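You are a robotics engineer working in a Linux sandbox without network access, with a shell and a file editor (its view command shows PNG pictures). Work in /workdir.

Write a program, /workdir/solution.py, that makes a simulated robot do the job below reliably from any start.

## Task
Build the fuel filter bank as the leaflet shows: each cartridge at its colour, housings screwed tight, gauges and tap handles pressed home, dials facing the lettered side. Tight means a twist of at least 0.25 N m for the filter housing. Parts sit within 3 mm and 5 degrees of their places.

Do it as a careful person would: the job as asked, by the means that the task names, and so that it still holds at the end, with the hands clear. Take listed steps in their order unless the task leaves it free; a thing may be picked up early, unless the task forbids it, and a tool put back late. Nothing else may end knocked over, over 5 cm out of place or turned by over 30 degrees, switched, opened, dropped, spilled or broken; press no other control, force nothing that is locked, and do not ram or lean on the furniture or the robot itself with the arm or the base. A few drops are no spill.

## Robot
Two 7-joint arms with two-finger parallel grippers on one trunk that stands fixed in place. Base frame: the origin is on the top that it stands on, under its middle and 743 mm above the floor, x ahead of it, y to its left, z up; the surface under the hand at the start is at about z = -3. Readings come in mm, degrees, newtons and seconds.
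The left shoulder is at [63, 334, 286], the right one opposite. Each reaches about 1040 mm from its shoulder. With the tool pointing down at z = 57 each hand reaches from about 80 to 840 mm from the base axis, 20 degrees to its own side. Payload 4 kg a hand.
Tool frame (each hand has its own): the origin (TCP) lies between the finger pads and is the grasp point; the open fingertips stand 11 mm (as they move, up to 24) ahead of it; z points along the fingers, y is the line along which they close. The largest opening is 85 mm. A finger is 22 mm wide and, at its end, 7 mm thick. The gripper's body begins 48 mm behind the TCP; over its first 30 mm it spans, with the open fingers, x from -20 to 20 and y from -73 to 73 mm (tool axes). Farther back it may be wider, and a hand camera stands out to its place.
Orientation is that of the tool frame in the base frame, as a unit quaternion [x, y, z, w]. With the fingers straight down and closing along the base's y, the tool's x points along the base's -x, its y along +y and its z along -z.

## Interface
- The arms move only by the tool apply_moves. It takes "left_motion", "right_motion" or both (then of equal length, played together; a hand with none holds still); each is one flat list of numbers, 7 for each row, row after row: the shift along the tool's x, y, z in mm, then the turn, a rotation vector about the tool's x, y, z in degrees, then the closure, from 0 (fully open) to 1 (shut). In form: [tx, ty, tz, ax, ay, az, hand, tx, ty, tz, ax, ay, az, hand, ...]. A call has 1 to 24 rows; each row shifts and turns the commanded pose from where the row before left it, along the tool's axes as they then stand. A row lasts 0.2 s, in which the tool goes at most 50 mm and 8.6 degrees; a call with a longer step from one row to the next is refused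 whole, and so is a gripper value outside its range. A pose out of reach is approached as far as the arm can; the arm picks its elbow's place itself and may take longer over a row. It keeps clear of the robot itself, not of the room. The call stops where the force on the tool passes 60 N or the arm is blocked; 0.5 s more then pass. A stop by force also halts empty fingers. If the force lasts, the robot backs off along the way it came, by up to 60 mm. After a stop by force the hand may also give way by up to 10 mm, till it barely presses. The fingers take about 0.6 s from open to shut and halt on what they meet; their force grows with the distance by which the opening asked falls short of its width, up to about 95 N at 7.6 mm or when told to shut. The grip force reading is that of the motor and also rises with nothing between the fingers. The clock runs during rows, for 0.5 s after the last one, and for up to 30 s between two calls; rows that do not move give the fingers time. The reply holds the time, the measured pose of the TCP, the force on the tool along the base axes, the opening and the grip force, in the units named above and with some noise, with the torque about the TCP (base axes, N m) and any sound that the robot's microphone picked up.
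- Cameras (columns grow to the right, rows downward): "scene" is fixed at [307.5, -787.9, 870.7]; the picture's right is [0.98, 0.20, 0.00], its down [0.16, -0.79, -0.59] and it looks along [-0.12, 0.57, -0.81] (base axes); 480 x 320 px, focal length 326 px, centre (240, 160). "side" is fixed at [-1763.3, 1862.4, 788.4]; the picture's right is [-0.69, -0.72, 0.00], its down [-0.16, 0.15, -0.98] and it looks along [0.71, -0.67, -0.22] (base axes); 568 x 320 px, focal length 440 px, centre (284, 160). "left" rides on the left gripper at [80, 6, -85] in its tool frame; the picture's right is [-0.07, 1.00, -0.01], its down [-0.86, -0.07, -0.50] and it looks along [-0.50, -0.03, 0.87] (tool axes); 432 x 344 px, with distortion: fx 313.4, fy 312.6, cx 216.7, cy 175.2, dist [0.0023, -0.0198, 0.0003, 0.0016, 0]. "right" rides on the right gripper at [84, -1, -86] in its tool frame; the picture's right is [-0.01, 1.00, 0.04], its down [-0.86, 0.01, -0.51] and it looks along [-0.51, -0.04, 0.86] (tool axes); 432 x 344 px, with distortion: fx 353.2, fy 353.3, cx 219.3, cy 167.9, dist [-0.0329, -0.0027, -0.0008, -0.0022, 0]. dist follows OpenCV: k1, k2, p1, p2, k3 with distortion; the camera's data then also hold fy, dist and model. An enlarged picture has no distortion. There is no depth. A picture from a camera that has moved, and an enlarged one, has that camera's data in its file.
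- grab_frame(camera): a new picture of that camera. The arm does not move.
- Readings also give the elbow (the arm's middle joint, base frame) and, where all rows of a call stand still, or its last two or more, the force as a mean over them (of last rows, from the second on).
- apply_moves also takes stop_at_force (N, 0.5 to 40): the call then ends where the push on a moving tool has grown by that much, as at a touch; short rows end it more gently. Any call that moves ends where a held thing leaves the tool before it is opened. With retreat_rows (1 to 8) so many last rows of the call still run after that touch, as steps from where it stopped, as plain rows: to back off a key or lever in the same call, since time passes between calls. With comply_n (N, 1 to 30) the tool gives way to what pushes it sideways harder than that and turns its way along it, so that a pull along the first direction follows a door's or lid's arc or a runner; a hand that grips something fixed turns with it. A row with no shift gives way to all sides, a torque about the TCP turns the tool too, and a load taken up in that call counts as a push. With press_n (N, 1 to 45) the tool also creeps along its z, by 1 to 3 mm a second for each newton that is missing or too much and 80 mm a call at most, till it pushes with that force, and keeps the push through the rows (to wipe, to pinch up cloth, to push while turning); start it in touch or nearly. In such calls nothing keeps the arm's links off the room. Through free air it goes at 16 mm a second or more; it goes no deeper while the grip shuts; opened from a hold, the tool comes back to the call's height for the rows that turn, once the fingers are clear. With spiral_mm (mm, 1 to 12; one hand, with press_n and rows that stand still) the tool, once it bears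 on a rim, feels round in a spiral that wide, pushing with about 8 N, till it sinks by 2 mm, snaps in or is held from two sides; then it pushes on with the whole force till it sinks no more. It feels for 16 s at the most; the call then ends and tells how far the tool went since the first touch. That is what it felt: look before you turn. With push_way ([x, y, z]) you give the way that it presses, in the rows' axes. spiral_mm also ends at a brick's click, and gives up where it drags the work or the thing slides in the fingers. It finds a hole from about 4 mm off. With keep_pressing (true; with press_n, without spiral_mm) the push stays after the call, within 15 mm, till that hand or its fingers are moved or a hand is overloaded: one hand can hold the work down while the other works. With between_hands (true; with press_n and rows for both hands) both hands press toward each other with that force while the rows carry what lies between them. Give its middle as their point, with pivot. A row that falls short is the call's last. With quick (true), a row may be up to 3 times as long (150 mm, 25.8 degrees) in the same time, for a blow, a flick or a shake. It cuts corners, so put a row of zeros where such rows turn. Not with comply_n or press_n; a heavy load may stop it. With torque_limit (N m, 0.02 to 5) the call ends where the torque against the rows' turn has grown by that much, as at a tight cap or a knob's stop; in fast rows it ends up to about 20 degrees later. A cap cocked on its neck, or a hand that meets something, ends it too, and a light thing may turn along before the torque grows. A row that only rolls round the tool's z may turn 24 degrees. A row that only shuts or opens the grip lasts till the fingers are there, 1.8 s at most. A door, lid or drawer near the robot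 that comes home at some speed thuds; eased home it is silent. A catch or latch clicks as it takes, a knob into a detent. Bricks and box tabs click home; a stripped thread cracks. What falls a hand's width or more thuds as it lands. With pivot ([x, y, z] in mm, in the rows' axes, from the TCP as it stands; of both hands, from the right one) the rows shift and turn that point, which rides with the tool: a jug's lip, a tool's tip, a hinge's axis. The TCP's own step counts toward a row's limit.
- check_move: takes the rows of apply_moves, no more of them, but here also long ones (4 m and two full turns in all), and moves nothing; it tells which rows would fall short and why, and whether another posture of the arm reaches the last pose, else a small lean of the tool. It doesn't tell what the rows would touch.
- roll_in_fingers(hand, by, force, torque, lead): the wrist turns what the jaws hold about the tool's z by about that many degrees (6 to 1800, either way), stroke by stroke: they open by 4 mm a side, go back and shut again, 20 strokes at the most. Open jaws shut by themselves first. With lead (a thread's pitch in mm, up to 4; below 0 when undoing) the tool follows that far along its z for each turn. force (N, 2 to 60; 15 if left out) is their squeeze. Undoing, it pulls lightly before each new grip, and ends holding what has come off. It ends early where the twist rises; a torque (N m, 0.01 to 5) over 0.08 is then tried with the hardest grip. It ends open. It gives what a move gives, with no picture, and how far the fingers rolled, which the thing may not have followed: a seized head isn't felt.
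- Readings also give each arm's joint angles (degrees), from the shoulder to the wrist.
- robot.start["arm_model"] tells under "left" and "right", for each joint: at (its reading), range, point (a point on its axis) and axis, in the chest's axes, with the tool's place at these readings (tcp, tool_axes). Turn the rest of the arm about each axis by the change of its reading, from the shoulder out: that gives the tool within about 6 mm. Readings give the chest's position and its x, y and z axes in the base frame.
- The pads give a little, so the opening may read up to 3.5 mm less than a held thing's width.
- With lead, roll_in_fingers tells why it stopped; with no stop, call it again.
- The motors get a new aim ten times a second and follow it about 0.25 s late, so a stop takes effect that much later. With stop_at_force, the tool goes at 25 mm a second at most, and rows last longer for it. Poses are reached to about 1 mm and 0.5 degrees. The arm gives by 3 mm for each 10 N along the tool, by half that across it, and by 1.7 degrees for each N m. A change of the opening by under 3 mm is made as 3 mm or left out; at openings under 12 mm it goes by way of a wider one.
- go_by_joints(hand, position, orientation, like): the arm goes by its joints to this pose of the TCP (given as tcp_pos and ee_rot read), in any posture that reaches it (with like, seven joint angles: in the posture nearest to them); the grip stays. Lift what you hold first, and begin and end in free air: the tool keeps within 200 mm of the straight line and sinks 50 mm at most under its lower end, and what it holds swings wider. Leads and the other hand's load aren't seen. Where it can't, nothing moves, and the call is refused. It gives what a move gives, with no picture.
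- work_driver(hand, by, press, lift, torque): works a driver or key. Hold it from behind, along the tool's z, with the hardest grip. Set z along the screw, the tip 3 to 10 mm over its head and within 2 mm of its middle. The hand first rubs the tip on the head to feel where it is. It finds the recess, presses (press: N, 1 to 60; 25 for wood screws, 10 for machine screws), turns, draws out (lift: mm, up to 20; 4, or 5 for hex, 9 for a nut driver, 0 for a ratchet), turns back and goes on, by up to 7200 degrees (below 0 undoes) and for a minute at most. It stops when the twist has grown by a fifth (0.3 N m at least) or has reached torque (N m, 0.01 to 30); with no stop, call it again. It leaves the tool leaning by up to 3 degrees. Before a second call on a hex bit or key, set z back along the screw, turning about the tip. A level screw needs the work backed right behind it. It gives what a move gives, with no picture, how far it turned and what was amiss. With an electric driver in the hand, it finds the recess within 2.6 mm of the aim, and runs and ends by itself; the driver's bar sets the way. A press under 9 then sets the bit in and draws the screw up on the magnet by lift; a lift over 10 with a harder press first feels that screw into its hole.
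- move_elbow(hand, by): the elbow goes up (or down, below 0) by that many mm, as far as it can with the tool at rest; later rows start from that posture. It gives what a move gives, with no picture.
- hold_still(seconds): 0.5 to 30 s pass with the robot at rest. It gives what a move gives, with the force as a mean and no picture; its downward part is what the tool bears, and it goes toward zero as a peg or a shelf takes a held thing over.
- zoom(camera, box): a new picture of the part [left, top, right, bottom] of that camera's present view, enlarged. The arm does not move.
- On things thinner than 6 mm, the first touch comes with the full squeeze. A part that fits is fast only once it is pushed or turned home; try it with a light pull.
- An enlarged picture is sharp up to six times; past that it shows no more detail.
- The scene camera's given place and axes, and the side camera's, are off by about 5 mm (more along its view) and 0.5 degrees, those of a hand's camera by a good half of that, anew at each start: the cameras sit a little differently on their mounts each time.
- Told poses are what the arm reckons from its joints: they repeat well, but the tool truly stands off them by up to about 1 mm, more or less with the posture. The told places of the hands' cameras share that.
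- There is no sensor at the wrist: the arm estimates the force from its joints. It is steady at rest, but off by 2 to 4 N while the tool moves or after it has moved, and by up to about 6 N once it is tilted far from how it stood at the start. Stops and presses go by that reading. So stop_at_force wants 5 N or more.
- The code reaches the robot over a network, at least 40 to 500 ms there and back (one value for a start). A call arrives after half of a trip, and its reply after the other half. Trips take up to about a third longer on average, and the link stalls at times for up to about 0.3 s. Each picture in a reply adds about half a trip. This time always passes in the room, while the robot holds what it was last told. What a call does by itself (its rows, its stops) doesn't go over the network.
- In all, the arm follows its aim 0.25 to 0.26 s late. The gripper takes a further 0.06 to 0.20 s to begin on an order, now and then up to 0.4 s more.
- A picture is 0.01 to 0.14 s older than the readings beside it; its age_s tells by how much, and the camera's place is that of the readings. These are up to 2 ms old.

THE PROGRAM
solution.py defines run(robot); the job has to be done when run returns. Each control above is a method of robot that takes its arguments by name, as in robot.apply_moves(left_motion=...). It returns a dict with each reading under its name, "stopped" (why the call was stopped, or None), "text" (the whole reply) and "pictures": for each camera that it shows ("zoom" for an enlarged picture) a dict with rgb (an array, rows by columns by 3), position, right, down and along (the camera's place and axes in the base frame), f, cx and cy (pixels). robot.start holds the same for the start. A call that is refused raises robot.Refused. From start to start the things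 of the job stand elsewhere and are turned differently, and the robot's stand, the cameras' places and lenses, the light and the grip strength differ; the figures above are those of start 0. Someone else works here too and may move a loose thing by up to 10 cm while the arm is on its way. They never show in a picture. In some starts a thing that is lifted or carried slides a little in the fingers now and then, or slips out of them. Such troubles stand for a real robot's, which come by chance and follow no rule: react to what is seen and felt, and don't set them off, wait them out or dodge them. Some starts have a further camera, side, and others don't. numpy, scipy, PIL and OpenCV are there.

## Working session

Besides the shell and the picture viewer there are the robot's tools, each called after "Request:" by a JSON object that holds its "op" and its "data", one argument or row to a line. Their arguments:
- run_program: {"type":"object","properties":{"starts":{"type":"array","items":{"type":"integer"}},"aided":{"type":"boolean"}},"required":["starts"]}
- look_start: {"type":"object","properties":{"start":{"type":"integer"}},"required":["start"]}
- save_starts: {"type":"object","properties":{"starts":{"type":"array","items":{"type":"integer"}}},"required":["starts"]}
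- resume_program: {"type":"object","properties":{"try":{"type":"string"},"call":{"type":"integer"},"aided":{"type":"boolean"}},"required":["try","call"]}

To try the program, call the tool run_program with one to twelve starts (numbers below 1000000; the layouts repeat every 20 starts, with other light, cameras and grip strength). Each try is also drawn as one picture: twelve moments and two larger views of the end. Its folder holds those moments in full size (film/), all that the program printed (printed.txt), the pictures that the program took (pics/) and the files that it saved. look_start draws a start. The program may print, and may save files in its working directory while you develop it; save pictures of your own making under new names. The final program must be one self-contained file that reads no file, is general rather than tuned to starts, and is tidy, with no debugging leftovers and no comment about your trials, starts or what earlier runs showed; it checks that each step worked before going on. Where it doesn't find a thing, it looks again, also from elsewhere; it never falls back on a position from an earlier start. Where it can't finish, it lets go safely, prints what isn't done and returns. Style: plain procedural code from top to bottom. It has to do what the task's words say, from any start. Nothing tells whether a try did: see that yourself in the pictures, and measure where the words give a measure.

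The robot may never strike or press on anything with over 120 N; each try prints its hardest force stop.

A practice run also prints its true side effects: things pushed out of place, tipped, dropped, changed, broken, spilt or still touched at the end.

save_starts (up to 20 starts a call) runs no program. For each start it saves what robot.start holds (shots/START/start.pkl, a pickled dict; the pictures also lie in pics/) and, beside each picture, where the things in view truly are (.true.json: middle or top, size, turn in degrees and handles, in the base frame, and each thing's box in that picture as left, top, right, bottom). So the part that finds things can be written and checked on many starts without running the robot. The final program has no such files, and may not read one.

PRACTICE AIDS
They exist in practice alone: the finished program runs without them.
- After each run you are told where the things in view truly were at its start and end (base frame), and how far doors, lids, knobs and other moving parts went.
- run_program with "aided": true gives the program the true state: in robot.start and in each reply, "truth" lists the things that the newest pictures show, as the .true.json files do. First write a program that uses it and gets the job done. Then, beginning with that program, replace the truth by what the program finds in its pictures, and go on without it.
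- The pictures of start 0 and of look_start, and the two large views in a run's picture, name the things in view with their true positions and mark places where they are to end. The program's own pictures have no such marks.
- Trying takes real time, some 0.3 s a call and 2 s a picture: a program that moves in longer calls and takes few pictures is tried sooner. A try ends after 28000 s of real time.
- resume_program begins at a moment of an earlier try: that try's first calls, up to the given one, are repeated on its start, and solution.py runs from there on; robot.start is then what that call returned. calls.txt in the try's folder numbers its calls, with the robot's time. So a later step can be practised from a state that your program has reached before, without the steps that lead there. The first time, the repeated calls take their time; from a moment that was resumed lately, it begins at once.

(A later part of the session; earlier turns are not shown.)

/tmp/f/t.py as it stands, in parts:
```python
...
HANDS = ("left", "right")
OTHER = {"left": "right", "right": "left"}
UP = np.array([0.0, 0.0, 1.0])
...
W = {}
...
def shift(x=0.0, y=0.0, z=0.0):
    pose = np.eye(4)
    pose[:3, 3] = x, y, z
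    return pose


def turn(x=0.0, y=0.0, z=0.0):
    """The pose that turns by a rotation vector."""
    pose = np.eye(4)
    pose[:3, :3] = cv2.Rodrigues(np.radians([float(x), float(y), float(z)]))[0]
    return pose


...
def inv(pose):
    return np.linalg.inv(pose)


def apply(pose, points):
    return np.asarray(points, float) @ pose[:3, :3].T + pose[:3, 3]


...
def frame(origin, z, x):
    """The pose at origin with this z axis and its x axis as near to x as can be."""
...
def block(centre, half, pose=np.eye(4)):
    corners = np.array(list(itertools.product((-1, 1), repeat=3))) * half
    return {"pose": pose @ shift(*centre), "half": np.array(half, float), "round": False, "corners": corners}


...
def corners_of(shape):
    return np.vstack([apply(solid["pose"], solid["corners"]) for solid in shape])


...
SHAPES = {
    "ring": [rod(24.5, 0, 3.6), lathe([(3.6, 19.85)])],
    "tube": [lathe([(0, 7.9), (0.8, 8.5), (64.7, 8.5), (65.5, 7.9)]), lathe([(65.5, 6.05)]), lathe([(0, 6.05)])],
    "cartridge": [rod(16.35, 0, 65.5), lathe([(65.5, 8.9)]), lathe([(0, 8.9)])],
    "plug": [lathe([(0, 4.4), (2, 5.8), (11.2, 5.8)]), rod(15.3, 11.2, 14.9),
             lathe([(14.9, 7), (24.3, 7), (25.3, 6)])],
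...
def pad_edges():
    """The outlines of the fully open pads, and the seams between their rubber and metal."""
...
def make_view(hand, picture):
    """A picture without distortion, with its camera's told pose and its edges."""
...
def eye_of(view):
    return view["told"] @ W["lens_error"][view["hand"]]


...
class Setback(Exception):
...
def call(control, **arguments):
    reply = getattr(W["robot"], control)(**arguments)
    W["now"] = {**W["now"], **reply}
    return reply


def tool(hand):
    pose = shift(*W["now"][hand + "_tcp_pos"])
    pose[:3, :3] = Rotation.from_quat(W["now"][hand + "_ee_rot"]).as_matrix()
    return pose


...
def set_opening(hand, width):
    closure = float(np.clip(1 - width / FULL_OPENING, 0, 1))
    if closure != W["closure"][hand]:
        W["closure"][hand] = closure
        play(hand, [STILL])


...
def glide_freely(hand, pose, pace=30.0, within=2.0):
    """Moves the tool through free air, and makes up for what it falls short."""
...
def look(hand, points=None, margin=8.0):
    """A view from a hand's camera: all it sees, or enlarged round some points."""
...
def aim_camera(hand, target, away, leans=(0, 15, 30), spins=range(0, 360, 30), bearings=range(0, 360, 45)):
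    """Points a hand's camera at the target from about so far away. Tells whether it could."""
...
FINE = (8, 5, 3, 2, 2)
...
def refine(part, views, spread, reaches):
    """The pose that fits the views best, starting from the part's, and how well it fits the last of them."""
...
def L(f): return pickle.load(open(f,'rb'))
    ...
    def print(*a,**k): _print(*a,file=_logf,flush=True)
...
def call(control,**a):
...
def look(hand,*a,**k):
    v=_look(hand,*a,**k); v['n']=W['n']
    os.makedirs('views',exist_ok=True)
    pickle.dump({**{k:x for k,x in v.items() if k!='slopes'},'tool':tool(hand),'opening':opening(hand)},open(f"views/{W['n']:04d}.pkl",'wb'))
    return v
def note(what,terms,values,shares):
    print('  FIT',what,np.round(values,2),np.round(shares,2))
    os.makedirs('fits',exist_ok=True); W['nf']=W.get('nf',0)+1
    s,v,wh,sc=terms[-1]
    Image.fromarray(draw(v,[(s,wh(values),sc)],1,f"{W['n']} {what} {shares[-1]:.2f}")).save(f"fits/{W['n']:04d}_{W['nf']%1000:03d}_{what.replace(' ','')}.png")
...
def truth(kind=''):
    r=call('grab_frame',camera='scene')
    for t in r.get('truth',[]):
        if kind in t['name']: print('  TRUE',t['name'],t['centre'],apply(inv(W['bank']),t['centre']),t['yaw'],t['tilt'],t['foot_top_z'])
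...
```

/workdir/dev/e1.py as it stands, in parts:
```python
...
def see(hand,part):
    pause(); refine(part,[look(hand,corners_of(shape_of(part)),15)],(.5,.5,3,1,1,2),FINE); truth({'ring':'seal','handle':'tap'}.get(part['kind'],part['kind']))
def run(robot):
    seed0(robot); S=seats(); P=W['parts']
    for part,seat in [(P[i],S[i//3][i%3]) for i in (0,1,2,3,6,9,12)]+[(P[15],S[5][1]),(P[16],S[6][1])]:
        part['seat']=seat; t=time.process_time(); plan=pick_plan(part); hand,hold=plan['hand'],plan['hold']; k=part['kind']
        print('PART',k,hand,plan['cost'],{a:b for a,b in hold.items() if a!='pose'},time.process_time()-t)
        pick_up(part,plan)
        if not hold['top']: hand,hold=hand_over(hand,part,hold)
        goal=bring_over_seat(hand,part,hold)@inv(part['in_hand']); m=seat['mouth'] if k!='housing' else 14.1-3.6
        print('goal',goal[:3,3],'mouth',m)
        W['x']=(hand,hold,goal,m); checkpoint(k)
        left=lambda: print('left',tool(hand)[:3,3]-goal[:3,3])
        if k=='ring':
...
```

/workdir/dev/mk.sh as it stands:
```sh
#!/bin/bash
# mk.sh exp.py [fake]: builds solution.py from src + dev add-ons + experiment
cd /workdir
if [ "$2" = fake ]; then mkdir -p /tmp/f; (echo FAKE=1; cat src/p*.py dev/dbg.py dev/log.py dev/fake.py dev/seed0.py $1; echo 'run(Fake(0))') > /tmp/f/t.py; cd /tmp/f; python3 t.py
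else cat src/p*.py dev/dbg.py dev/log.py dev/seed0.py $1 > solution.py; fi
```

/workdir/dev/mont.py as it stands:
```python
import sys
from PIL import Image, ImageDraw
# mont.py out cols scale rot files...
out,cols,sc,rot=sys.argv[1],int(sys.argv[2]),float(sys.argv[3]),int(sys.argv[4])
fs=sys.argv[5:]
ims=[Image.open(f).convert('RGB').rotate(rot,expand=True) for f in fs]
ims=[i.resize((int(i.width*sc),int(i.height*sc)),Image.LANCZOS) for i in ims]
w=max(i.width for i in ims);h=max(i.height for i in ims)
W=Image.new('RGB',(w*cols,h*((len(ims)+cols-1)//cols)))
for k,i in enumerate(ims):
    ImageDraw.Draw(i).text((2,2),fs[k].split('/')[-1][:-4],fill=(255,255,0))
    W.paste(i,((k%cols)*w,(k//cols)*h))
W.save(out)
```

```bash
cd /workdir && cat > dev/lg.sh <<'EOF'
#!/bin/bash
# lg.sh run : compact log
sed -e 's/STOP stopped in row \([0-9]*\).*force on the tool changed.*/STOPF \1/' -e 's/ M\[[^]]*\]//' /workdir/runs/$1*/log.txt
EOF
chmod +x dev/lg.sh; dev/lg.sh 010 | grep -E "^PART|^left|^top|FIT|roll|press_n|STOP|TRUE" | grep -v -E "TRUE.*(\[14.0, 18.0\]|\[-[0-9]|\[7.0)" | cut -c1-700
```

```text
PART ring left 21.34962269167763 {'width': 7.0, 'open': 13.0, 'tilt': 0, 'spin': 195, 'top': True} 0.491654189
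  FIT refine [ 0.07 -0.47 -0.02  0.02 -0.02 -0.  ] [0.97]
  FIT in hand [-0.98 -0.2   0.72 -0.08  0.92  0.16] [0.72]
  FIT seat [ 0.18 -0.24  0.14] [0.82]
left [ 0.13 -0.07 27.95]
  FIT refine [ 0.14 -0.03 -0.61  0.06  0.22 -0.14] [0.87]
PART ring left 62.980234258426144 {'width': 7.0, 'open': 13.0, 'tilt': -12, 'spin': 225, 'top': True} 1.191309156
  FIT refine [-0.19 -0.39 -0.34  0.12 -0.07 -0.  ] [0.99]
  FIT in hand [-0.75 -0.05 -0.7   0.07  0.49  0.11] [0.19]
  FIT seat [-0.11 -0.16  0.16] [0.64]
left [ 0.02  0.37 28.09]
  FIT refine [ 0.37 -0.21 -0.85  0.46 -0.06  0.05] [0.78]
  TRUE seal ring [272.0, -42.0, 33.0] [0.52 0.19 1.8 ] 78.0 0 [31.0, 35.0]
PART ring right 61.68120437161217 {'width': 7.0, 'open': 13.0, 'tilt': -12, 'spin': 135, 'top': True} 0.6163801739999997
  FIT refine [ 0.66 -0.75 -0.39 -0.18 -0.06  0.  ] [0.97]
  FIT in hand [ 2.3  -0.61 -1.34  0.99  1.94  0.18] [0.95]
  FIT seat [0.46 0.12 0.1 ] [0.72]
left [ 0.07  0.05 27.78]
  FIT refine [-0.04 -0.15 -0.35  0.2  -0.29 -0.01] [0.91]
  TRUE seal ring [272.0, -42.0, 33.0] [0.52 0.19 1.8 ] 78.0 0 [31.0, 35.0]
  TRUE seal ring [278.0, -118.0, 33.0] [76.76 -0.66  1.8 ] 137.0 0 [31.0, 35.0]
PART tube right 10.345199334503205 {'width': 17.0, 'open': 33.0, 'tilt': 0, 'spin': 180, 'top': True} 0.3896672789999993
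  FIT refine [ 0.44 -1.01 -0.39 -0.02 -0.07 -0.  ] [0.88]
  FIT in hand [-0.18 -0.05  0.27  0.1   0.06  0.  ] [0.93]
  FIT seat [ 0.37 -0.06 -0.02] [0.84]
left [ 0.14  0.4  -0.24]
  FIT in hand [-0.2  -0.07 -0.04 -0.26  0.09 -0.  ] [0.88]
  FIT refine [ 0.06  0.47 -0.9   0.04 -0.34 -0.01] [0.97]
PART cartridge left 10.11573957445788 {'width': 32.7, 'open': 48.7, 'tilt': 0, 'spin': 270, 'top': True} 0.4061025110000003
  FIT refine [ 0.54  0.15  0.48 -0.01 -0.01 -0.  ] [0.93]
  FIT in hand [-0.47 -0.02  0.33 -0.15 -0.33  0.01] [0.93]
  FIT seat [0.14 0.08 0.07] [0.81]
left [0.63 0.   0.38]
  FIT in hand [-0.5   0.21  0.61  0.23  0.18  0.  ] [0.89]
  FIT refine [-0.18  0.15 -0.36 -0.06 -0.72 -0.02] [0.85]
PART plug left 32.50072000876776 {'width': 14.0, 'open': 30.0, 'tilt': 0, 'spin': 180, 'top': True} 0.23464210899999927
  FIT refine [-0.69  0.29 -0.16 -0.01 -0.11  0.  ] [0.75]
  FIT in hand [ 0.43 -0.   -0.7   0.09 -0.07 -0.  ] [0.82]
  FIT seat [-0.04 -0.04 -0.07] [0.83]
   #134 t192.4 apply l {'stop_at_force': 8} p[264.9, 34.0, 144.7] F[0.1, 0.2, -0.6] w13.7 g30.1 STOPF 3
left [ 0.53 -0.47  5.02]
   #135 t194.0 apply l {'press_n': 25} p[265.4, 33.3, 142.2] F[-0.7, 3.9, 24.7] w13.7 g29.4  
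left [ 1.03 -1.17  2.52]
   #136 t195.6 apply l {'press_n': 45} p[265.8, 32.2, 138.4] F[-3.6, 8.6, 45.1] w13.7 g30.4  
left [ 1.43 -2.27 -1.28]
  FIT in hand [-0.14  0.02 -1.9   0.03  0.55  0.  ] [0.83]
  FIT refine [ 0.08 -0.67 -0.06 -0.4  -0.94  0.12] [0.81]
   #148 t208.7 apply l {'stop_at_force': 8} p[266.3, 33.1, 149.4] F[0.5, -1.3, 1.0] w0.0 g67.4 STOPF 12
top [ 1.39 -1.45  0.12]
   #149 t210.8 apply l {'press_n': 45} p[267.2, 30.8, 148.7] F[-3.8, 5.6, 44.5] w0.0 g84.5  
top [ 2.29 -3.75 -0.58]
  FIT refine [ 0.13 -0.59 -0.23 -0.15 -1.    0.04] [0.85]
PART housing left 97.15701907830532 {'width': 47.0, 'open': 63.0, 'tilt': -90, 'spin': 270, 'top': False, 'rank': 0} 0.36965137299999995
  FIT refine [-0.14  0.15  0.35 -0.37 -0.18 -0.44] [0.83]
  FIT in hand [-0.44  0.06  0.18  0.3  -0.54 -0.24] [0.81]
  FIT refine [ 0.    0.4  -0.02 -0.11  0.55  0.58] [0.67]
  FIT in hand [-0.57  0.12  0.17 -0.07 -0.03 -0.  ] [0.89]
  FIT seat [ 0.23 -0.05  0.02] [0.89]
   #193 t280.7 apply r {'stop_at_force': 8} p[266.0, 34.7, 137.7] F[0.2, -0.7, 1.1] w47.2 g36.8 STOPF 3
left [-0.    0.3   6.68]
   #194 t282.2 apply r {'press_n': 8} p[266.0, 34.7, 137.7] F[-0.9, -0.5, 6.8] w47.2 g37.2  
left [-0.    0.3   6.68]
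  FIT in hand [0.05 0.05 0.37 0.1  0.73 0.  ] [0.88]
   #197 t346.5 roll_ r {'by': 1440, 'force': 20, 'torque': 0.35, 'lead': 2} p[266.6, 34.7, 135.6] F[-0.3, 0.4, 0.7] w70.0 g0.1  fingers rolled: 870.0 | strokes: 6
left [0.6  0.3  4.58]
  FIT refine [-0.13 -0.2   1.13 -0.96  0.71 -0.12] [0.73]
PART handle right 121.02021008392387 {'width': 42.4, 'open': 58.4, 'tilt': 90, 'spin': 270, 'top': False, 'rank': 0} 0.5313144480000016
  FIT refine [ 0.95  0.93 -0.02  0.21 -0.27 -1.43] [0.02]
  FIT in hand [ 0.23 -0.05  0.22 -0.06  0.11  0.12] [0.]
  FIT refine [ 0.   -0.9   0.83  0.21  0.19  0.21] [0.15]
  FIT in hand [ 1.1   0.06  2.45 -0.01 -0.43  0.09] [0.23]
  FIT seat [0.16 0.33 0.07] [0.89]
left [-0.23 -0.1  -1.5 ]
   #237 t414.3 apply l {'press_n': 25} p[259.8, -175.6, 66.4] F[-3.6, 10.6, 25.0] w7.2 g0.1  
left [  0.07  -0.6  -11.5 ]
   #238 t415.8 apply l {'press_n': 32} p[259.8, -175.6, 66.4] F[-4.5, 13.1, 32.2] w7.2 g0.8  
left [  0.07  -0.6  -11.5 ]
  FIT in hand [ 0.52  0.07  1.06  0.   -0.25  0.1 ] [0.33]
  FIT refine [-0.23 -0.09 -0.08  0.05 -0.15 -0.93] [0.17]
top [ 0.08 -0.07 -6.48]
   #251 t430.9 apply l {'press_n': 45} p[260.0, -177.8, 79.0] F[-3.5, 14.2, 45.4] w0.0 g72.2  
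top [  0.38  -1.47 -11.68]
  FIT refine [-0.15  0.04  0.98 -0.04 -0.09 -0.59] [0.17]
PART gauge left 137.7516030946015 {'width': 15.8, 'open': 31.8, 'tilt': -90, 'spin': 90, 'top': False, 'rank': 1} 0.6220056280000001
  FIT refine [-0.26 -0.37 -0.11  0.48 -0.22  0.42] [0.87]
  FIT in hand [-0.6  -0.02  0.7   0.01 -0.62  0.05] [0.74]
  FIT refine [ 0.79 -0.12  0.13  0.1   0.24 -0.05] [0.81]
  FIT in hand [-0.29 -0.27  0.87  0.21  0.45 -0.32] [0.72]
  FIT seat [ 0.66  0.02 -0.05] [0.55]
   #289 t496.2 apply r {'stop_at_force': 8} p[308.8, -171.2, 95.3] F[-0.4, 0.6, -0.7] w18.8 g64.1 STOPF 3
left [0.15 0.28 2.23]
   #290 t497.7 apply r {'press_n': 25} p[308.4, -171.3, 94.1] F[-3.6, -2.4, 23.1] w18.8 g63.8  heard: snap
left [-0.25  0.18  1.03]
   #291 t499.3 apply r {'press_n': 32} p[308.4, -171.3, 94.1] F[-4.9, -3.3, 31.1] w18.8 g64.1  
left [-0.25  0.18  1.03]
  FIT in hand [ 0.07 -0.02 -0.18 -0.06  2.72 -0.16] [0.65]
  FIT refine [-0.11 -0.05  0.86  0.18 -0.2  -0.21] [0.92]
  TRUE pressure gauge [308.0, -172.0, 65.0] [133.23  24.38  33.8 ] 95.0 0 [34.0, 95.0]
   #303 t512.0 apply r {'stop_at_force': 8} p[308.1, -172.0, 118.9] F[0.9, 0.0, 0.6] w0.0 g69.0 STOPF 12
top [ 0.28 -0.01  0.17]
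   #304 t514.2 apply r {'press_n': 45} p[308.2, -172.0, 118.4] F[-6.7, -5.6, 44.5] w0.0 g84.6  
top [ 0.38 -0.01 -0.33]
  FIT refine [ 0.07 -0.05  0.89  0.07 -0.05 -0.26] [0.93]
  TRUE pressure gauge [308.0, -172.0, 65.0] [133.23  24.38  33.8 ] 95.0 0 [34.0, 95.0]
```

```bash
cd /workdir && dev/lg.sh 010 | grep -E "TRUE.*(housing|plug) \[26|CHECK|heard" | cut -c1-150; cd runs/010_start0/fits; python3 /workdir/dev/mont.py /workdir/v/a.png 4 0.9 0 $(ls | sed -n '4p;6p;10p;23p;28p;29p;31p;32p;33p;34p;43p;44p')
```

```text
CHECKPOINT ring call 14
CHECKPOINT ring_done call 22
CHECKPOINT ring call 36
CHECKPOINT ring_done call 44
CHECKPOINT ring call 59
CHECKPOINT ring_done call 67
CHECKPOINT tube call 80
CHECKPOINT tube_done call 91
CHECKPOINT cartridge call 106
CHECKPOINT cartridge_done call 117
CHECKPOINT plug call 130
  TRUE end plug [265.0, 34.0, 113.0] [-75.8    0.04  81.8 ] -9.0 1 [100.0, 126.0]
  TRUE end plug [265.0, 34.0, 113.0] [-75.8    0.04  81.8 ] -9.0 1 [100.0, 125.0]
CHECKPOINT plug_done call 155
CHECKPOINT housing call 183
  TRUE filter housing [265.0, 34.0, 90.0] [-75.8    0.04  58.8 ] -84.0 0 [41.0, 140.0]
CHECKPOINT screw call 196
  TRUE filter housing [265.0, 34.0, 86.0] [-75.8    0.04  54.8 ] 125.0 0 [36.0, 135.0]
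CHECKPOINT housing_done call 203
CHECKPOINT handle call 232
CHECKPOINT handle_done call 257
CHECKPOINT gauge call 285
   #290 t497.7 apply r {'press_n': 25} p[308.4, -171.3, 94.1] F[-3.6, -2.4, 23.1] w18.8 g63.8  heard: snap
CHECKPOINT gauge_done call 310
```

View /workdir/v/a.png

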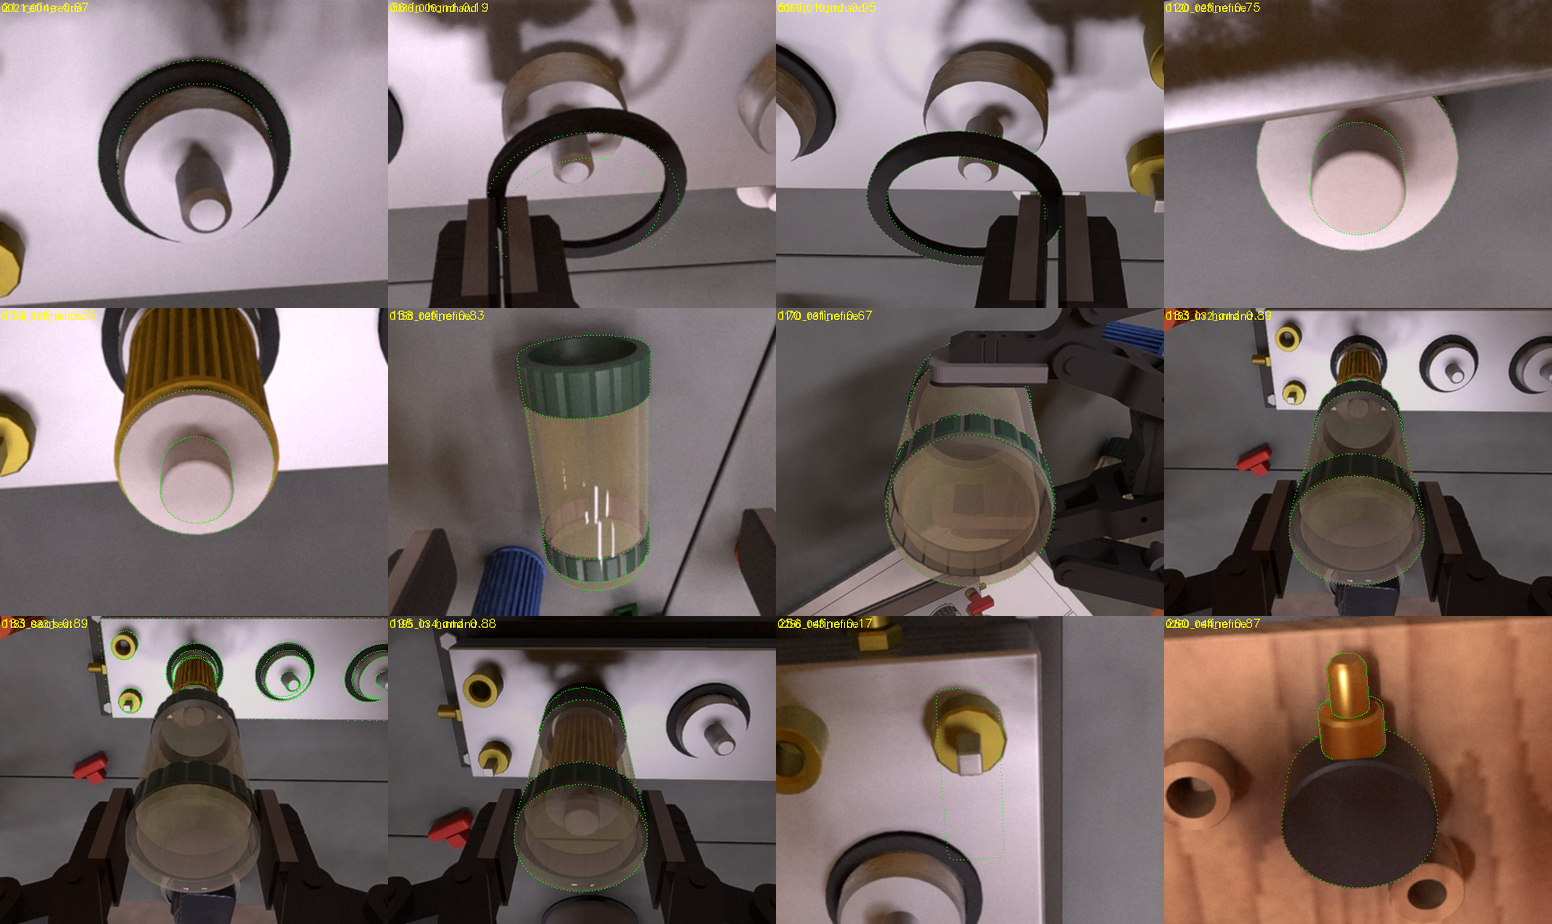

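```bash
cd /workdir && python3 - <<'EOF'
s=open('dev/e1.py').read()
s=s.replace('''    for part,seat in [(P[i],S[i//3][i%3]) for i in (0,1,2,3,6,9,12)]+[(P[15],S[5][1]),(P[16],S[6][1])]:
''','''    W.update(L('/workdir/runs/010_start0/ck_screw.pkl')); P=W['parts']; hand,hold,goal,m=W['x']; part=P[12]
    for i in range(3):
        r=call('roll_in_fingers',hand=hand,by=720,force=20,torque=.35+.15*i,lead=2); print(r['text'][-300:]); truth('housing')
    W['aim'][hand]=tool(hand); set_opening(hand,70); W['held'][hand]=None; part['pose']=part['seat']['pose']; part['done']=True
    glide_freely(hand,tool(hand)@shift(z=-50)); set_opening(hand,85.2); see(hand,part)
    aim_camera('left',np.array([360,250,5.]),250); v=look('left'); note('x',[(SHAPES['handle'],v,lambda x: inv(eye_of(v))@P[15]['pose'],[])],[0],[0])
    aim_camera('left',np.array([135,136,5.]),250); v=look('left',np.array([[100,100,5],[170,170,5],[100,170,5],[170,100,5.]]))
    best=[]
    for a in (124+90,124-90):
        d=turn(z=a)[:3,0]; p=dict(kind='handle',colour='red',done=False,tried=[],pose=frame(np.array([135,136,4.8])-12.4*d,d,np.cross(d,UP)))
        p['pose'],sh=refine(p,[v],(3,3,.5,2,2,5),(20,12)+FINE); best.append((sh,p))
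    P.append(max(best,key=lambda b:b[0])[1])
    for part,seat in [(P[-1],S[5][0])]:
''')
open('dev/e4.py','w').write(s)
EOF
dev/mk.sh dev/e4.py
```

```text
(no output)
```

Request:
{"op": "resume_program", "data": {
  "try": "010_start0",
  "call": 197,
  "aided": true
}}

```text
start 0: the program ran to its end; ended at 556 s after 83 calls; force stops 0; side effects: none; picture: runs/011_start0/film.png
truly, at the start (base frame, mm): seal ring middle [206.0, -330.0, 16.0], turned 70.0 degrees; core tube middle [360.0, -326.0, 39.0], turned -168.0 degrees; coarse cartridge middle [388.0, 305.0, 30.0], turned 51.0 degrees; end plug middle [220.0, -141.0, 10.0], turned -14.0 degrees; seal ring middle [207.0, -399.0, 16.0], turned 102.0 degrees; core tube middle [395.0, -404.0, 39.0], turned 104.0 degrees; medium cartridge middle [301.0, 187.0, 30.0], turned -146.0 degrees; end plug middle [475.0, -514.0, 10.0], turned 169.0 degrees; seal ring middle [202.0, -475.0, 16.0], turned 94.0 degrees; core tube middle [371.0, -479.0, 39.0], turned -7.0 degrees; fine cartridge middle [429.0, 239.0, 30.0], turned 20.0 degrees; end plug middle [360.0, -161.0, 10.0], turned -41.0 degrees; filter housing middle [308.0, 428.0, 47.0], turned -115.0 degrees; filter housing middle [556.0, 261.0, 21.0], turned 138.0 degrees; filter housing middle [410.0, 153.0, 21.0], turned -70.0 degrees; pressure gauge middle [305.0, -328.0, 16.0], turned 2.0 degrees
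truly, at the end (base frame, mm): seal ring middle [265.0, 34.0, 33.0], turned 61.0 degrees; coarse cartridge middle [265.0, 34.0, 78.0], turned -31.0 degrees; end plug middle [265.0, 34.0, 113.0], turned -9.0 degrees; seal ring middle [272.0, -42.0, 33.0], turned 78.0 degrees; core tube middle [395.0, -404.0, 39.0], turned 105.0 degrees; medium cartridge middle [301.0, 187.0, 30.0], turned -146.0 degrees; end plug middle [475.0, -514.0, 10.0], turned 169.0 degrees; seal ring middle [278.0, -118.0, 33.0], turned 137.0 degrees; core tube middle [371.0, -479.0, 39.0], turned -7.0 degrees; fine cartridge middle [429.0, 239.0, 30.0], turned 20.0 degrees; end plug middle [360.0, -161.0, 10.0], turned -41.0 degrees; filter housing middle [308.0, 428.0, 47.0], turned -115.0 degrees; filter housing middle [556.0, 261.0, 21.0], turned 138.0 degrees; filter housing middle [265.0, 34.0, 84.0], turned 140.0 degrees; pressure gauge middle [306.0, -328.0, 16.0], turned 3.0 degrees; red tap handle middle [236.0, 89.0, 55.0], turned -85.0 degrees
```

```bash
cd /workdir && dev/lg.sh 011 | grep -E "^PART|^left|^top|FIT|roll|press_n|STOP|TRUE|heard" | grep -v -E "TRUE.*(308.0|556.0)" | cut -c1-500;  cd runs/011_start0/fits; python3 /workdir/dev/mont.py /workdir/v/a.png 4 0.9 0 $(ls | sed -n '1,2p;5,8p;10p;12p')
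```

```text
   #197 t388.6 roll_ r {'by': 720, 'force': 20, 'torque': 0.35, 'lead': 2} p[265.4, 34.7, 134.6] F[-0.3, 0.6, 0.5] w69.6 g0.0 STOP the twist at the wrist rose to the torque asked for fingers rolled: 322.0 | strokes: 4 | stopped: the twist at the wrist rose to the torque asked for
fingers rolled: 322.0
  TRUE filter housing [265.0, 34.0, 84.0] [-75.8    0.04  52.8 ] 148.0 0 [35.0, 133.0]
   #199 t400.9 roll_ r {'by': 720, 'force': 20, 'torque': 0.5, 'lead': 2} p[265.5, 34.9, 134.4] F[-1.2, 0.6, -0.1] w69.1 g0.1 STOP the twist at the wrist rose to the torque asked for fingers rolled: 1.0 | strokes: 2 | stopped: the twist at the wrist rose to the torque asked for
fingers rolled: 1.0
  TRUE filter housing [265.0, 34.0, 84.0] [-75.8    0.04  52.8 ] 144.0 0 [35.0, 133.0]
   #201 t413.3 roll_ r {'by': 720, 'force': 20, 'torque': 0.6499999999999999, 'lead': 2} p[265.6, 35.6, 133.5] F[-0.1, 0.7, 0.9] w68.0 g0.0 STOP the twist at the wrist rose to the torque asked for fingers rolled: 1.0 | strokes: 2 | stopped: the twist at the wrist rose to the torque asked for
fingers rolled: 1.0
  TRUE filter housing [265.0, 34.0, 84.0] [-75.8    0.04  52.8 ] 140.0 0 [35.0, 133.0]
  FIT refine [ 0.29 -0.37  0.62 -0.1   0.27  0.01] [0.86]
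  TRUE filter housing [265.0, 34.0, 84.0] [-75.8    0.04  52.8 ] 140.0 0 [35.0, 133.0]
  FIT x [0] [0]
  FIT refine [ 1.38 -0.01  0.01 -0.05  0.15  0.48] [0.4]
  FIT refine [-0.5  -0.74  0.04 -0.11  0.31  0.42] [0.81]
PART handle right 116.33926116552782 {'width': 42.4, 'open': 58.4, 'tilt': -90, 'spin': 90, 'top': False, 'rank': 0} 0.443955082
  FIT refine [ 0.54  0.35 -0.02  1.36 -2.23 -0.64] [0.87]
  FIT in hand [-1.09 -0.13  1.06  0.28  1.67  0.28] [0.82]
  FIT refine [-1.49 -0.71  0.58  0.05  0.11  0.05] [0.89]
  FIT in hand [-1.07  0.07 -0.1   0.    1.69 -0.06] [0.79]
  FIT seat [0.29 0.17 0.02] [0.79]
   #254 t529.5 apply l {'stop_at_force': 8} p[236.2, 87.1, 77.8] F[2.0, -0.1, 1.2] w14.8 g63.7 STOPF 3
left [-0.09 -0.27  2.72]
   #255 t531.0 apply l {'press_n': 25} p[236.5, 86.6, 76.8] F[-1.4, 2.0, 24.3] w14.8 g64.1  
left [ 0.21 -0.77  1.72]
   #256 t532.6 apply l {'press_n': 32} p[236.0, 86.6, 76.0] F[-2.2, 2.5, 32.8] w14.8 g64.2  heard: snap
left [-0.29 -0.77  0.92]
  FIT in hand [-0.31 -0.12  0.16 -0.05  0.53 -0.27] [0.66]
  FIT refine [-0.04 -0.09  0.17 -0.25 -0.09  0.04] [0.87]
  TRUE red tap handle [236.0, 89.0, 55.0] [-133.18  -23.9    23.8 ] -85.0 0 [42.0, 68.0]
   #272 t548.9 apply l {'stop_at_force': 8} p[235.6, 88.9, 91.6] F[2.0, 2.3, 1.3] w0.0 g75.3 STOPF 10
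top [-0.1  -0.09  0.92]
   #273 t551.0 apply l {'press_n': 45} p[235.7, 88.9, 91.3] F[-4.0, 9.5, 46.0] w0.0 g84.4  
top [-0.   -0.09  0.62]
  FIT refine [ 0.23  0.    0.51 -0.3  -0.13 -0.07] [0.87]
  TRUE red tap handle [236.0, 89.0, 55.0] [-133.18  -23.9    23.8 ] -85.0 0 [42.0, 68.0]
```

View /workdir/v/a.png

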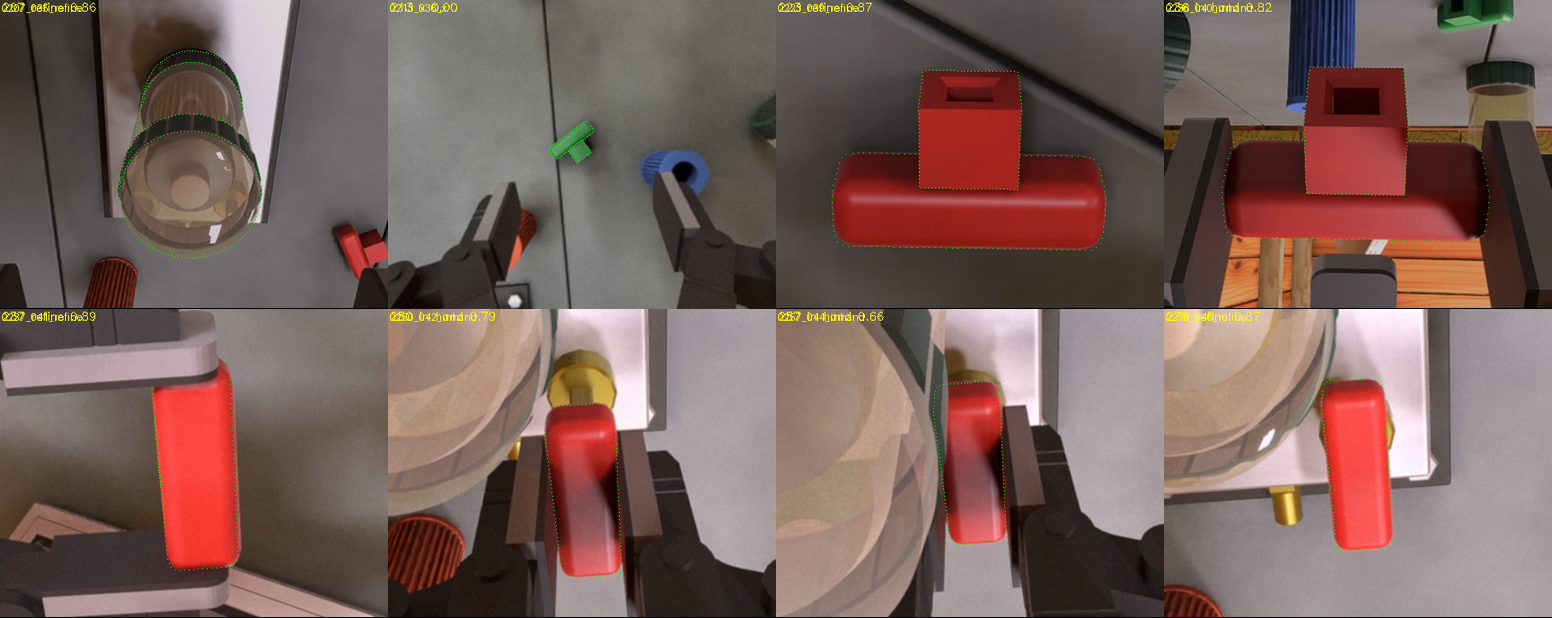

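```bash
cd /workdir
cat dev/e2.py; sed -n 1,60p dev/t_man.py | cut -c1-260
```

```text
def run(robot):
    seed0(robot); S=seats(); P=W['parts']
    P[12]['pose']=S[4][2]['pose']
    for part,seat in [(P[15],S[5][1]),(P[16],S[6][1])]:
        part['seat']=seat; k=part['kind']
        for h in side_holds(k,16,part['pose']):
            giving = placed(hand_shape(h["width"]), h["pose"])
            at=part['pose']@h['pose']
            print(k,h['rank'],h['spin'],h['tilt'],[round(clearance(apply(t['pose'],hand_skin(round(t['open']))),giving,15),1) for t in top_holds(k,16)[:2]],round(hand_clearance(at,h,obstacles(part)),1),round(apply(at,hand_skin(round(h['width'])))[:,2].min(),1))
        print([(seat_plan(hd,part,t) or {}).get('cost') for hd in HANDS for t in top_holds(k,16)[:2]])
for f in ['src/p0_geom.py','src/p2_fit.py','dev/dbg.py']: exec(open(f).read())
R='runs/006_start0/'
D0=dict(L=151,Wd=43,H=30,pitch=76,br=19.1,bh=14,bt=18,bc=1.5,pr=5.6,ph=33,pt=4,pc=1.8,ex=132.5,ey=24,sr=9.7,sh=14.8,tr=9.8,th=10,q=2.9,qh=23,PL=164,PW=54,PH=4,
  fx=11,fy0=42.6,fy1=44,fy2=49.5,fz0=-26,fr=4,fx2=11)
K=list(D0)
def setv(v): globals().update({'_'+k:D0[k]+v[i] for i,k in enumerate(K)})
def man(v):
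    setv(v)
    s=[block((0,0,0),(_L,_Wd,0)),block((0,0,-_H-_PH/2),(_PL,_PW,_PH/2))]
    for i in(-1,0,1):
        at=shift(i*_pitch); s+=[lathe([(_bh,_bt)],at),lathe([(_ph,_pt)],at),lathe([(_bh,_pr),(_ph-_pc,_pr),(_ph,_pt)],at)]
    for i in(-1,1):
        a=shift(i*_ex,_ey);b=shift(i*_ex,-_ey)
        s+=[rod(_sr,0,_sh,a),rod(_tr,0,_th,b),block((0,0,(_th+_qh)/2),(_q,_q,(_qh-_th)/2),b)]
    return s
def fing(v):
    setv(v); out=[]
    a=np.radians(np.arange(0,91,15))
    for sg in(-1,1):
        s=block((0,0,0),(0,0,0))
        s['corners']=np.array([(x,sg*y,z) for y in(_fy0,_fy2) for x,z in [(_fx,_fz0),(-_fx,_fz0)]+[(q*(_fx-_fr+_fr*np.cos(t)),11-_fr+_fr*np.sin(t)) for q in(-1,1) for t in a]])
        out.append(s)
        s=block((0,0,0),(0,0,0)); s['corners']=np.array([(_fx,sg*_fy1,z) for z in(_fz0+1,7)]); out.append(s)
    return out
n=len(K); terms=[]; names=[]; ft=[]
M0=shift(270.5,-37.5,31)@turn(z=-85)
for hi,h in enumerate(HANDS):
    ms=[inv(make_view(h,p)['told'])@toolpose(p['r'],h) for p in [L(R+f'{h}{k}_f.pkl') for k in range(5)]]
    print([m[:3,3] for m in ms]); mount=np.mean(ms,0)
    for k in range(5):
        for t in('f','z0','z2'):
            p=L(R+f'{h}{k}_{t}.pkl'); v=make_view(h,p)
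            scr=placed([block((0,s*55,-25),(14,15,38)) for s in(-1,1)],mount)+placed([block((0,0,-16),(150,42,13))],inv(v['told'])@M0)*0
            def where(x,v=v,hi=hi,k=k):
                o=n+16+3*(hi*5+k)
                return inv(shift(*x[o:o+3])@v['told']@six(x[n+4+6*hi:]))@M0@shift(*x[n:n+3])@turn(z=x[n+3])
            terms.append((man,v,where,scr)); names.append(f'{h}{k}{t}')
        if k in(0,2):
          for t in('g0','g2'):
            v=make_view(h,L(R+f'{h}{k}_{t}.pkl'))
            ft.append((fing,v,lambda x,hi=hi,mount=mount: inv(six(x[n+4+6*hi:]))@mount,[]))
sp=np.r_[[1e-3]*n,5,5,5,2,[3,3,3,.4,.4,.4]*2,[1e-3]*30]
x,sh=shapefit(terms[::3],sp,[8,6,4,3]); print(x[n:n+16])
x,sh=shapefit(terms[::3]+ft,sp,[24,16,12,8,6,4,3],x); print(x[n:n+16],sh[-8:])
sp[:n]=1.5; sp[n+16:]=.3; sp[K.index('fy0')]=1e-3
x,sh=shapefit(terms+ft,sp,[8,6,6,4,4,3,3,2,2],x); print(x[n:n+16],sh[-8:])
print({k:round(float(D0[k]+x[i]),2) for i,k in enumerate(K)}); print(x[n+16:].reshape(-1,3).T)
sheet([draw(ft[i][1],[(fing(x),ft[i][2](x),[])],1) for i in range(8)],4,'v/m.png')
pickle.dump({h:six(x[n+4+6*i:]) for i,h in enumerate(HANDS)},open('dev/lens0.pkl','wb'))
```

```bash
cd /workdir && cat > dev/e5.py <<'EOF'
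def run(robot):
    pickle.dump({k:v for k,v in robot.start.items()},open('start.pkl','wb'))
    W.update(robot=robot,now=robot.start,bench=-3.,held={h:None for h in HANDS},closure={h:0. for h in HANDS},lens_error={h:np.eye(4) for h in HANDS},shapes=SHAPES,scale=1.,parts=[])
    W['aim']={h:tool(h) for h in HANDS}
    W['mounts']={h:[inv(make_view(h,robot.start['pictures'][h])['told'])@tool(h)] for h in HANDS}
    W['fixtures']=[block((500,0,60),(400,1000,70)),block((750,0,130),(300,1000,140))]
    T=[]
    for hand,side in(('right',-1),('left',1)):
        for i,(x,y) in enumerate([(400,380),(380,680),(190,660),(230,380),(190,110),(400,110)]):
            for h in (hand,OTHER[hand]):
                try: ok=aim_camera(h,np.array([x,side*y,0.]),440)
                except (Setback,robot.Refused) as e: print('FAIL',e); ok=False
                if ok: break
            print('SPOT',x,side*y,h,ok)
            if not ok: continue
            look(h); T+=W['now'].get('truth',[])
            if i in(0,5):
                for k in(0,2): look(h,apply(tool(h),corners_of(pad_edges()[k:k+1])),5)
    pickle.dump(T,open('truth.pkl','wb'))
EOF
dev/mk.sh dev/e5.py fake | grep -E "SPOT|FAIL|Error|line" | tr '\n' ';'; dev/mk.sh dev/e5.py
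```

```text
SPOT 400 -380 right True;SPOT 380 -680 right True;SPOT 190 -660 right True;SPOT 230 -380 right True;SPOT 190 -110 right True;SPOT 400 -110 right True;SPOT 400 380 left True;SPOT 380 680 left True;SPOT 190 660 left True;SPOT 230 380 left True;SPOT 190 110 left True;SPOT 400 110 left True;
```

Request:
{"op": "run_program", "data": {
  "starts": [26,22],
  "aided": true
}}

```text
start 26: the program ran to its end; ended at 91 s after 43 calls; force stops 1, the hardest at 64 N; side effects: none; picture: runs/012_start26/film.png
truly, at the start (base frame, mm): seal ring middle [108.0, -58.0, 15.0], turned -49.0 degrees; core tube middle [273.0, 59.0, 39.0], turned -115.0 degrees; coarse cartridge middle [288.0, 812.0, 29.0], turned -143.0 degrees; end plug middle [521.0, 21.0, 8.0], turned -64.0 degrees; seal ring middle [145.0, -114.0, 15.0], turned -73.0 degrees; core tube middle [283.0, -18.0, 39.0], turned -109.0 degrees; medium cartridge middle [360.0, 671.0, 29.0], turned -12.0 degrees; end plug middle [471.0, 146.0, 8.0], turned 103.0 degrees; seal ring middle [185.0, -182.0, 15.0], turned -68.0 degrees; core tube middle [330.0, -75.0, 39.0], turned -146.0 degrees; fine cartridge middle [405.0, 575.0, 29.0], turned 65.0 degrees; end plug middle [439.0, -191.0, 8.0], turned -123.0 degrees; filter housing middle [525.0, 752.0, 20.0], turned -136.0 degrees; filter housing middle [504.0, 623.0, 20.0], turned -164.0 degrees; filter housing middle [494.0, 521.0, 20.0], turned -7.0 degrees; pressure gauge middle [207.0, -3.0, 15.0], turned -55.0 degrees
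truly, at the end (base frame, mm): seal ring middle [108.0, -58.0, 15.0], turned -49.0 degrees; core tube middle [273.0, 59.0, 39.0], turned -115.0 degrees; coarse cartridge middle [288.0, 812.0, 29.0], turned -143.0 degrees; end plug middle [521.0, 21.0, 8.0], turned -64.0 degrees; seal ring middle [145.0, -114.0, 15.0], turned -73.0 degrees; core tube middle [283.0, -18.0, 39.0], turned -109.0 degrees; medium cartridge middle [360.0, 671.0, 29.0], turned -12.0 degrees; end plug middle [471.0, 146.0, 8.0], turned 103.0 degrees; seal ring middle [185.0, -182.0, 15.0], turned -68.0 degrees; core tube middle [330.0, -75.0, 39.0], turned -146.0 degrees; fine cartridge middle [405.0, 575.0, 29.0], turned 65.0 degrees; end plug middle [439.0, -191.0, 8.0], turned -123.0 degrees; filter housing middle [525.0, 752.0, 20.0], turned -136.0 degrees; filter housing middle [504.0, 623.0, 20.0], turned -164.0 degrees; filter housing middle [494.0, 521.0, 20.0], turned -7.0 degrees; pressure gauge middle [207.0, -3.0, 15.0], turned -55.0 degrees

start 22: the program ran to its end; ended at 70 s after 46 calls; force stops 0; side effects: none; picture: runs/012_start22/film.png
truly, at the start (base frame, mm): seal ring middle [320.0, -525.0, 13.0], turned 121.0 degrees; core tube middle [526.0, -464.0, 40.0], turned -120.0 degrees; coarse cartridge middle [278.0, 127.0, 29.0], turned -11.0 degrees; end plug middle [569.0, -506.0, 6.0], turned 107.0 degrees; seal ring middle [330.0, -599.0, 13.0], turned -83.0 degrees; core tube middle [517.0, -544.0, 40.0], turned 97.0 degrees; medium cartridge middle [333.0, 196.0, 29.0], turned -174.0 degrees; end plug middle [212.0, -385.0, 6.0], turned 48.0 degrees; seal ring middle [353.0, -681.0, 13.0], turned -73.0 degrees; core tube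 middle [525.0, -641.0, 40.0], turned 155.0 degrees; fine cartridge middle [236.0, 54.0, 29.0], turned -56.0 degrees; end plug middle [349.0, -399.0, 13.0], turned 112.0 degrees; filter housing middle [233.0, 312.0, 19.0], turned 2.0 degrees; filter housing middle [397.0, 132.0, 49.0], turned -87.0 degrees; filter housing middle [404.0, 16.0, 19.0], turned -42.0 degrees; pressure gauge middle [455.0, -417.0, 3.0], turned -48.0 degrees
truly, at the end (base frame, mm): seal ring middle [320.0, -525.0, 13.0], turned 121.0 degrees; core tube middle [526.0, -464.0, 40.0], turned -120.0 degrees; coarse cartridge middle [278.0, 127.0, 29.0], turned -11.0 degrees; end plug middle [569.0, -506.0, 6.0], turned 107.0 degrees; seal ring middle [330.0, -599.0, 13.0], turned -83.0 degrees; core tube middle [517.0, -544.0, 40.0], turned 97.0 degrees; medium cartridge middle [333.0, 196.0, 29.0], turned -174.0 degrees; end plug middle [212.0, -385.0, 6.0], turned 48.0 degrees; seal ring middle [353.0, -681.0, 13.0], turned -73.0 degrees; core tube middle [525.0, -641.0, 40.0], turned 155.0 degrees; fine cartridge middle [236.0, 54.0, 29.0], turned -56.0 degrees; end plug middle [349.0, -399.0, 13.0], turned 112.0 degrees; filter housing middle [233.0, 312.0, 19.0], turned 2.0 degrees; filter housing middle [397.0, 132.0, 49.0], turned -87.0 degrees; filter housing middle [404.0, 16.0, 19.0], turned -42.0 degrees; pressure gauge middle [455.0, -417.0, 3.0], turned -48.0 degrees
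```

```bash
cd /workdir && cut -c1-330 runs/012_start26/log.txt | grep -v hold_; python3 - <<'EOF'
import pickle
s=pickle.load(open('/workdir/runs/012_start26/start.pkl','rb'))
print({k:v for k,v in s.items() if 'tcp' in k or 'joint' in k}, list(s['pictures']))
EOF
```

```text
   #1 t15.6 go_by r  p[440.1, -372.7, 335.2] F[1.3, 0.2, -1.8] M[-0.19, 0.36, 0.0] w85.2 g0.0  
SPOT 400 -380 right True
   #6 t19.6 go_by r  p[458.2, -560.7, 344.7] F[-2.5, 7.7, -1.7] M[-0.23, 0.24, -0.17] w84.3 g0.0 STOP stopped (right hand): the force on the tool passed its limit at 64 N (the readings are from after the stop); the commanded pose is now the measured one the right forearm leant on something, up to 29 N | stops so far: 1, the hard
FAIL the right arm was stopped (stopped (right hand): the force on the tool passed its limit at 64 N (the readings are from after the stop); the commanded pose is now the measured one)
   #7 t21.1 go_by r  p[443.7, -559.8, 354.8] F[-0.4, 2.8, -1.8] M[-0.15, 0.21, 0.07] w81.5 g0.0 STOP stopped (right hand): the arm was blocked (hand on something outside); the commanded pose is now the measured one the right forearm leant on something, up to 20 N | stops so far: 2, the hardest at 64 N | stopped (right hand): the
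FAIL the right arm was stopped (stopped (right hand): the arm was blocked (hand on something outside); the commanded pose is now the measured one)
SPOT 380 -680 left False
   #8 t22.5 go_by r  p[415.8, -558.7, 353.2] F[0.3, 3.4, 0.1] M[-0.22, 0.22, 0.0] w81.5 g0.0 STOP stopped (right hand): the arm was blocked; the commanded pose is now the measured one the right forearm leant on something, up to 20 N | stops so far: 3, the hardest at 64 N | stopped (right hand): the arm was blocked; the commanded
FAIL the right arm was stopped (stopped (right hand): the arm was blocked; the commanded pose is now the measured one)
   #9 t24.0 go_by r  p[404.2, -557.9, 359.1] F[1.1, 2.9, -1.4] M[-0.09, 0.15, 0.09] w82.2 g0.0 STOP stopped (right hand): the arm was blocked (hand on something outside); the commanded pose is now the measured one the right forearm leant on something, up to 29 N | stops so far: 4, the hardest at 64 N | stopped (right hand): the 
FAIL the right arm was stopped (stopped (right hand): the arm was blocked (hand on something outside); the commanded pose is now the measured one)
SPOT 190 -660 left False
   #10 t26.4 go_by r  p[269.8, -372.3, 334.6] F[1.3, -1.3, -1.5] M[0.17, 0.32, -0.15] w82.2 g0.0  stops so far: 4, the hardest at 64 N
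SPOT 230 -380 right True
   #13 t44.1 go_by r  p[230.0, -102.5, 335.5] F[2.3, -2.0, -3.3] M[0.19, 0.59, -0.18] w82.2 g0.1  stops so far: 4, the hardest at 64 N
SPOT 190 -110 right True
   #16 t47.8 go_by r  p[440.1, -103.6, 334.5] F[-0.2, -0.1, -2.2] M[-0.07, 0.08, -0.07] w82.2 g0.0  stops so far: 4, the hardest at 64 N
SPOT 400 -110 right True
   #21 t51.1 go_by l  p[424.2, 383.6, 327.1] F[-0.4, 0.7, 3.1] M[0.09, -0.12, 0.18] w85.2 g0.0  stops so far: 4, the hardest at 64 N
SPOT 400 380 left True
   #26 t55.0 go_by l  p[404.0, 684.5, 327.8] F[0.7, 1.4, 1.7] M[-0.06, 0.05, 0.1] w85.2 g0.1  stops so far: 4, the hardest at 64 N
SPOT 380 680 left True
   #29 t58.7 go_by l  p[214.0, 664.9, 327.5] F[2.2, 0.1, 3.1] M[0.01, 0.21, 0.09] w85.2 g0.0  stops so far: 4, the hardest at 64 N
SPOT 190 660 left True
   #32 t65.2 go_by l  p[254.4, 384.0, 327.5] F[-0.6, 0.5, 3.2] M[-0.06, -0.31, 0.02] w85.2 g0.1  stops so far: 4, the hardest at 64 N
SPOT 230 380 left True
   #35 t82.2 go_by l  p[214.1, 114.1, 327.3] F[1.4, 1.8, 2.2] M[-0.11, 0.03, 0.1] w85.2 g0.1  stops so far: 4, the hardest at 64 N
SPOT 190 110 left True
   #38 t87.2 go_by r  p[186.7, -479.1, 399.9] F[2.3, -0.9, -2.8] M[0.11, 0.4, 0.06] w82.2 g0.0  stops so far: 4, the hardest at 64 N
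   #39 t89.9 go_by l  p[417.8, 125.5, 328.7] F[-0.4, 2.3, 1.3] M[-0.3, -0.21, 0.17] w85.2 g0.1  stops so far: 4, the hardest at 64 N
SPOT 400 110 left True
{'left_tcp_pos': [350.2, 515.9, 369.8], 'left_joint angles': [-13.6, 3.9, 21.1, 91.2, -1.4, 85.2, -145.1], 'right_tcp_pos': [375.2, 26.6, 352.4], 'right_joint angles': [49.7, 22.5, 2.2, 69.8, -0.8, 87.6, 132.3]} ['scene', 'right', 'left', 'side']
```

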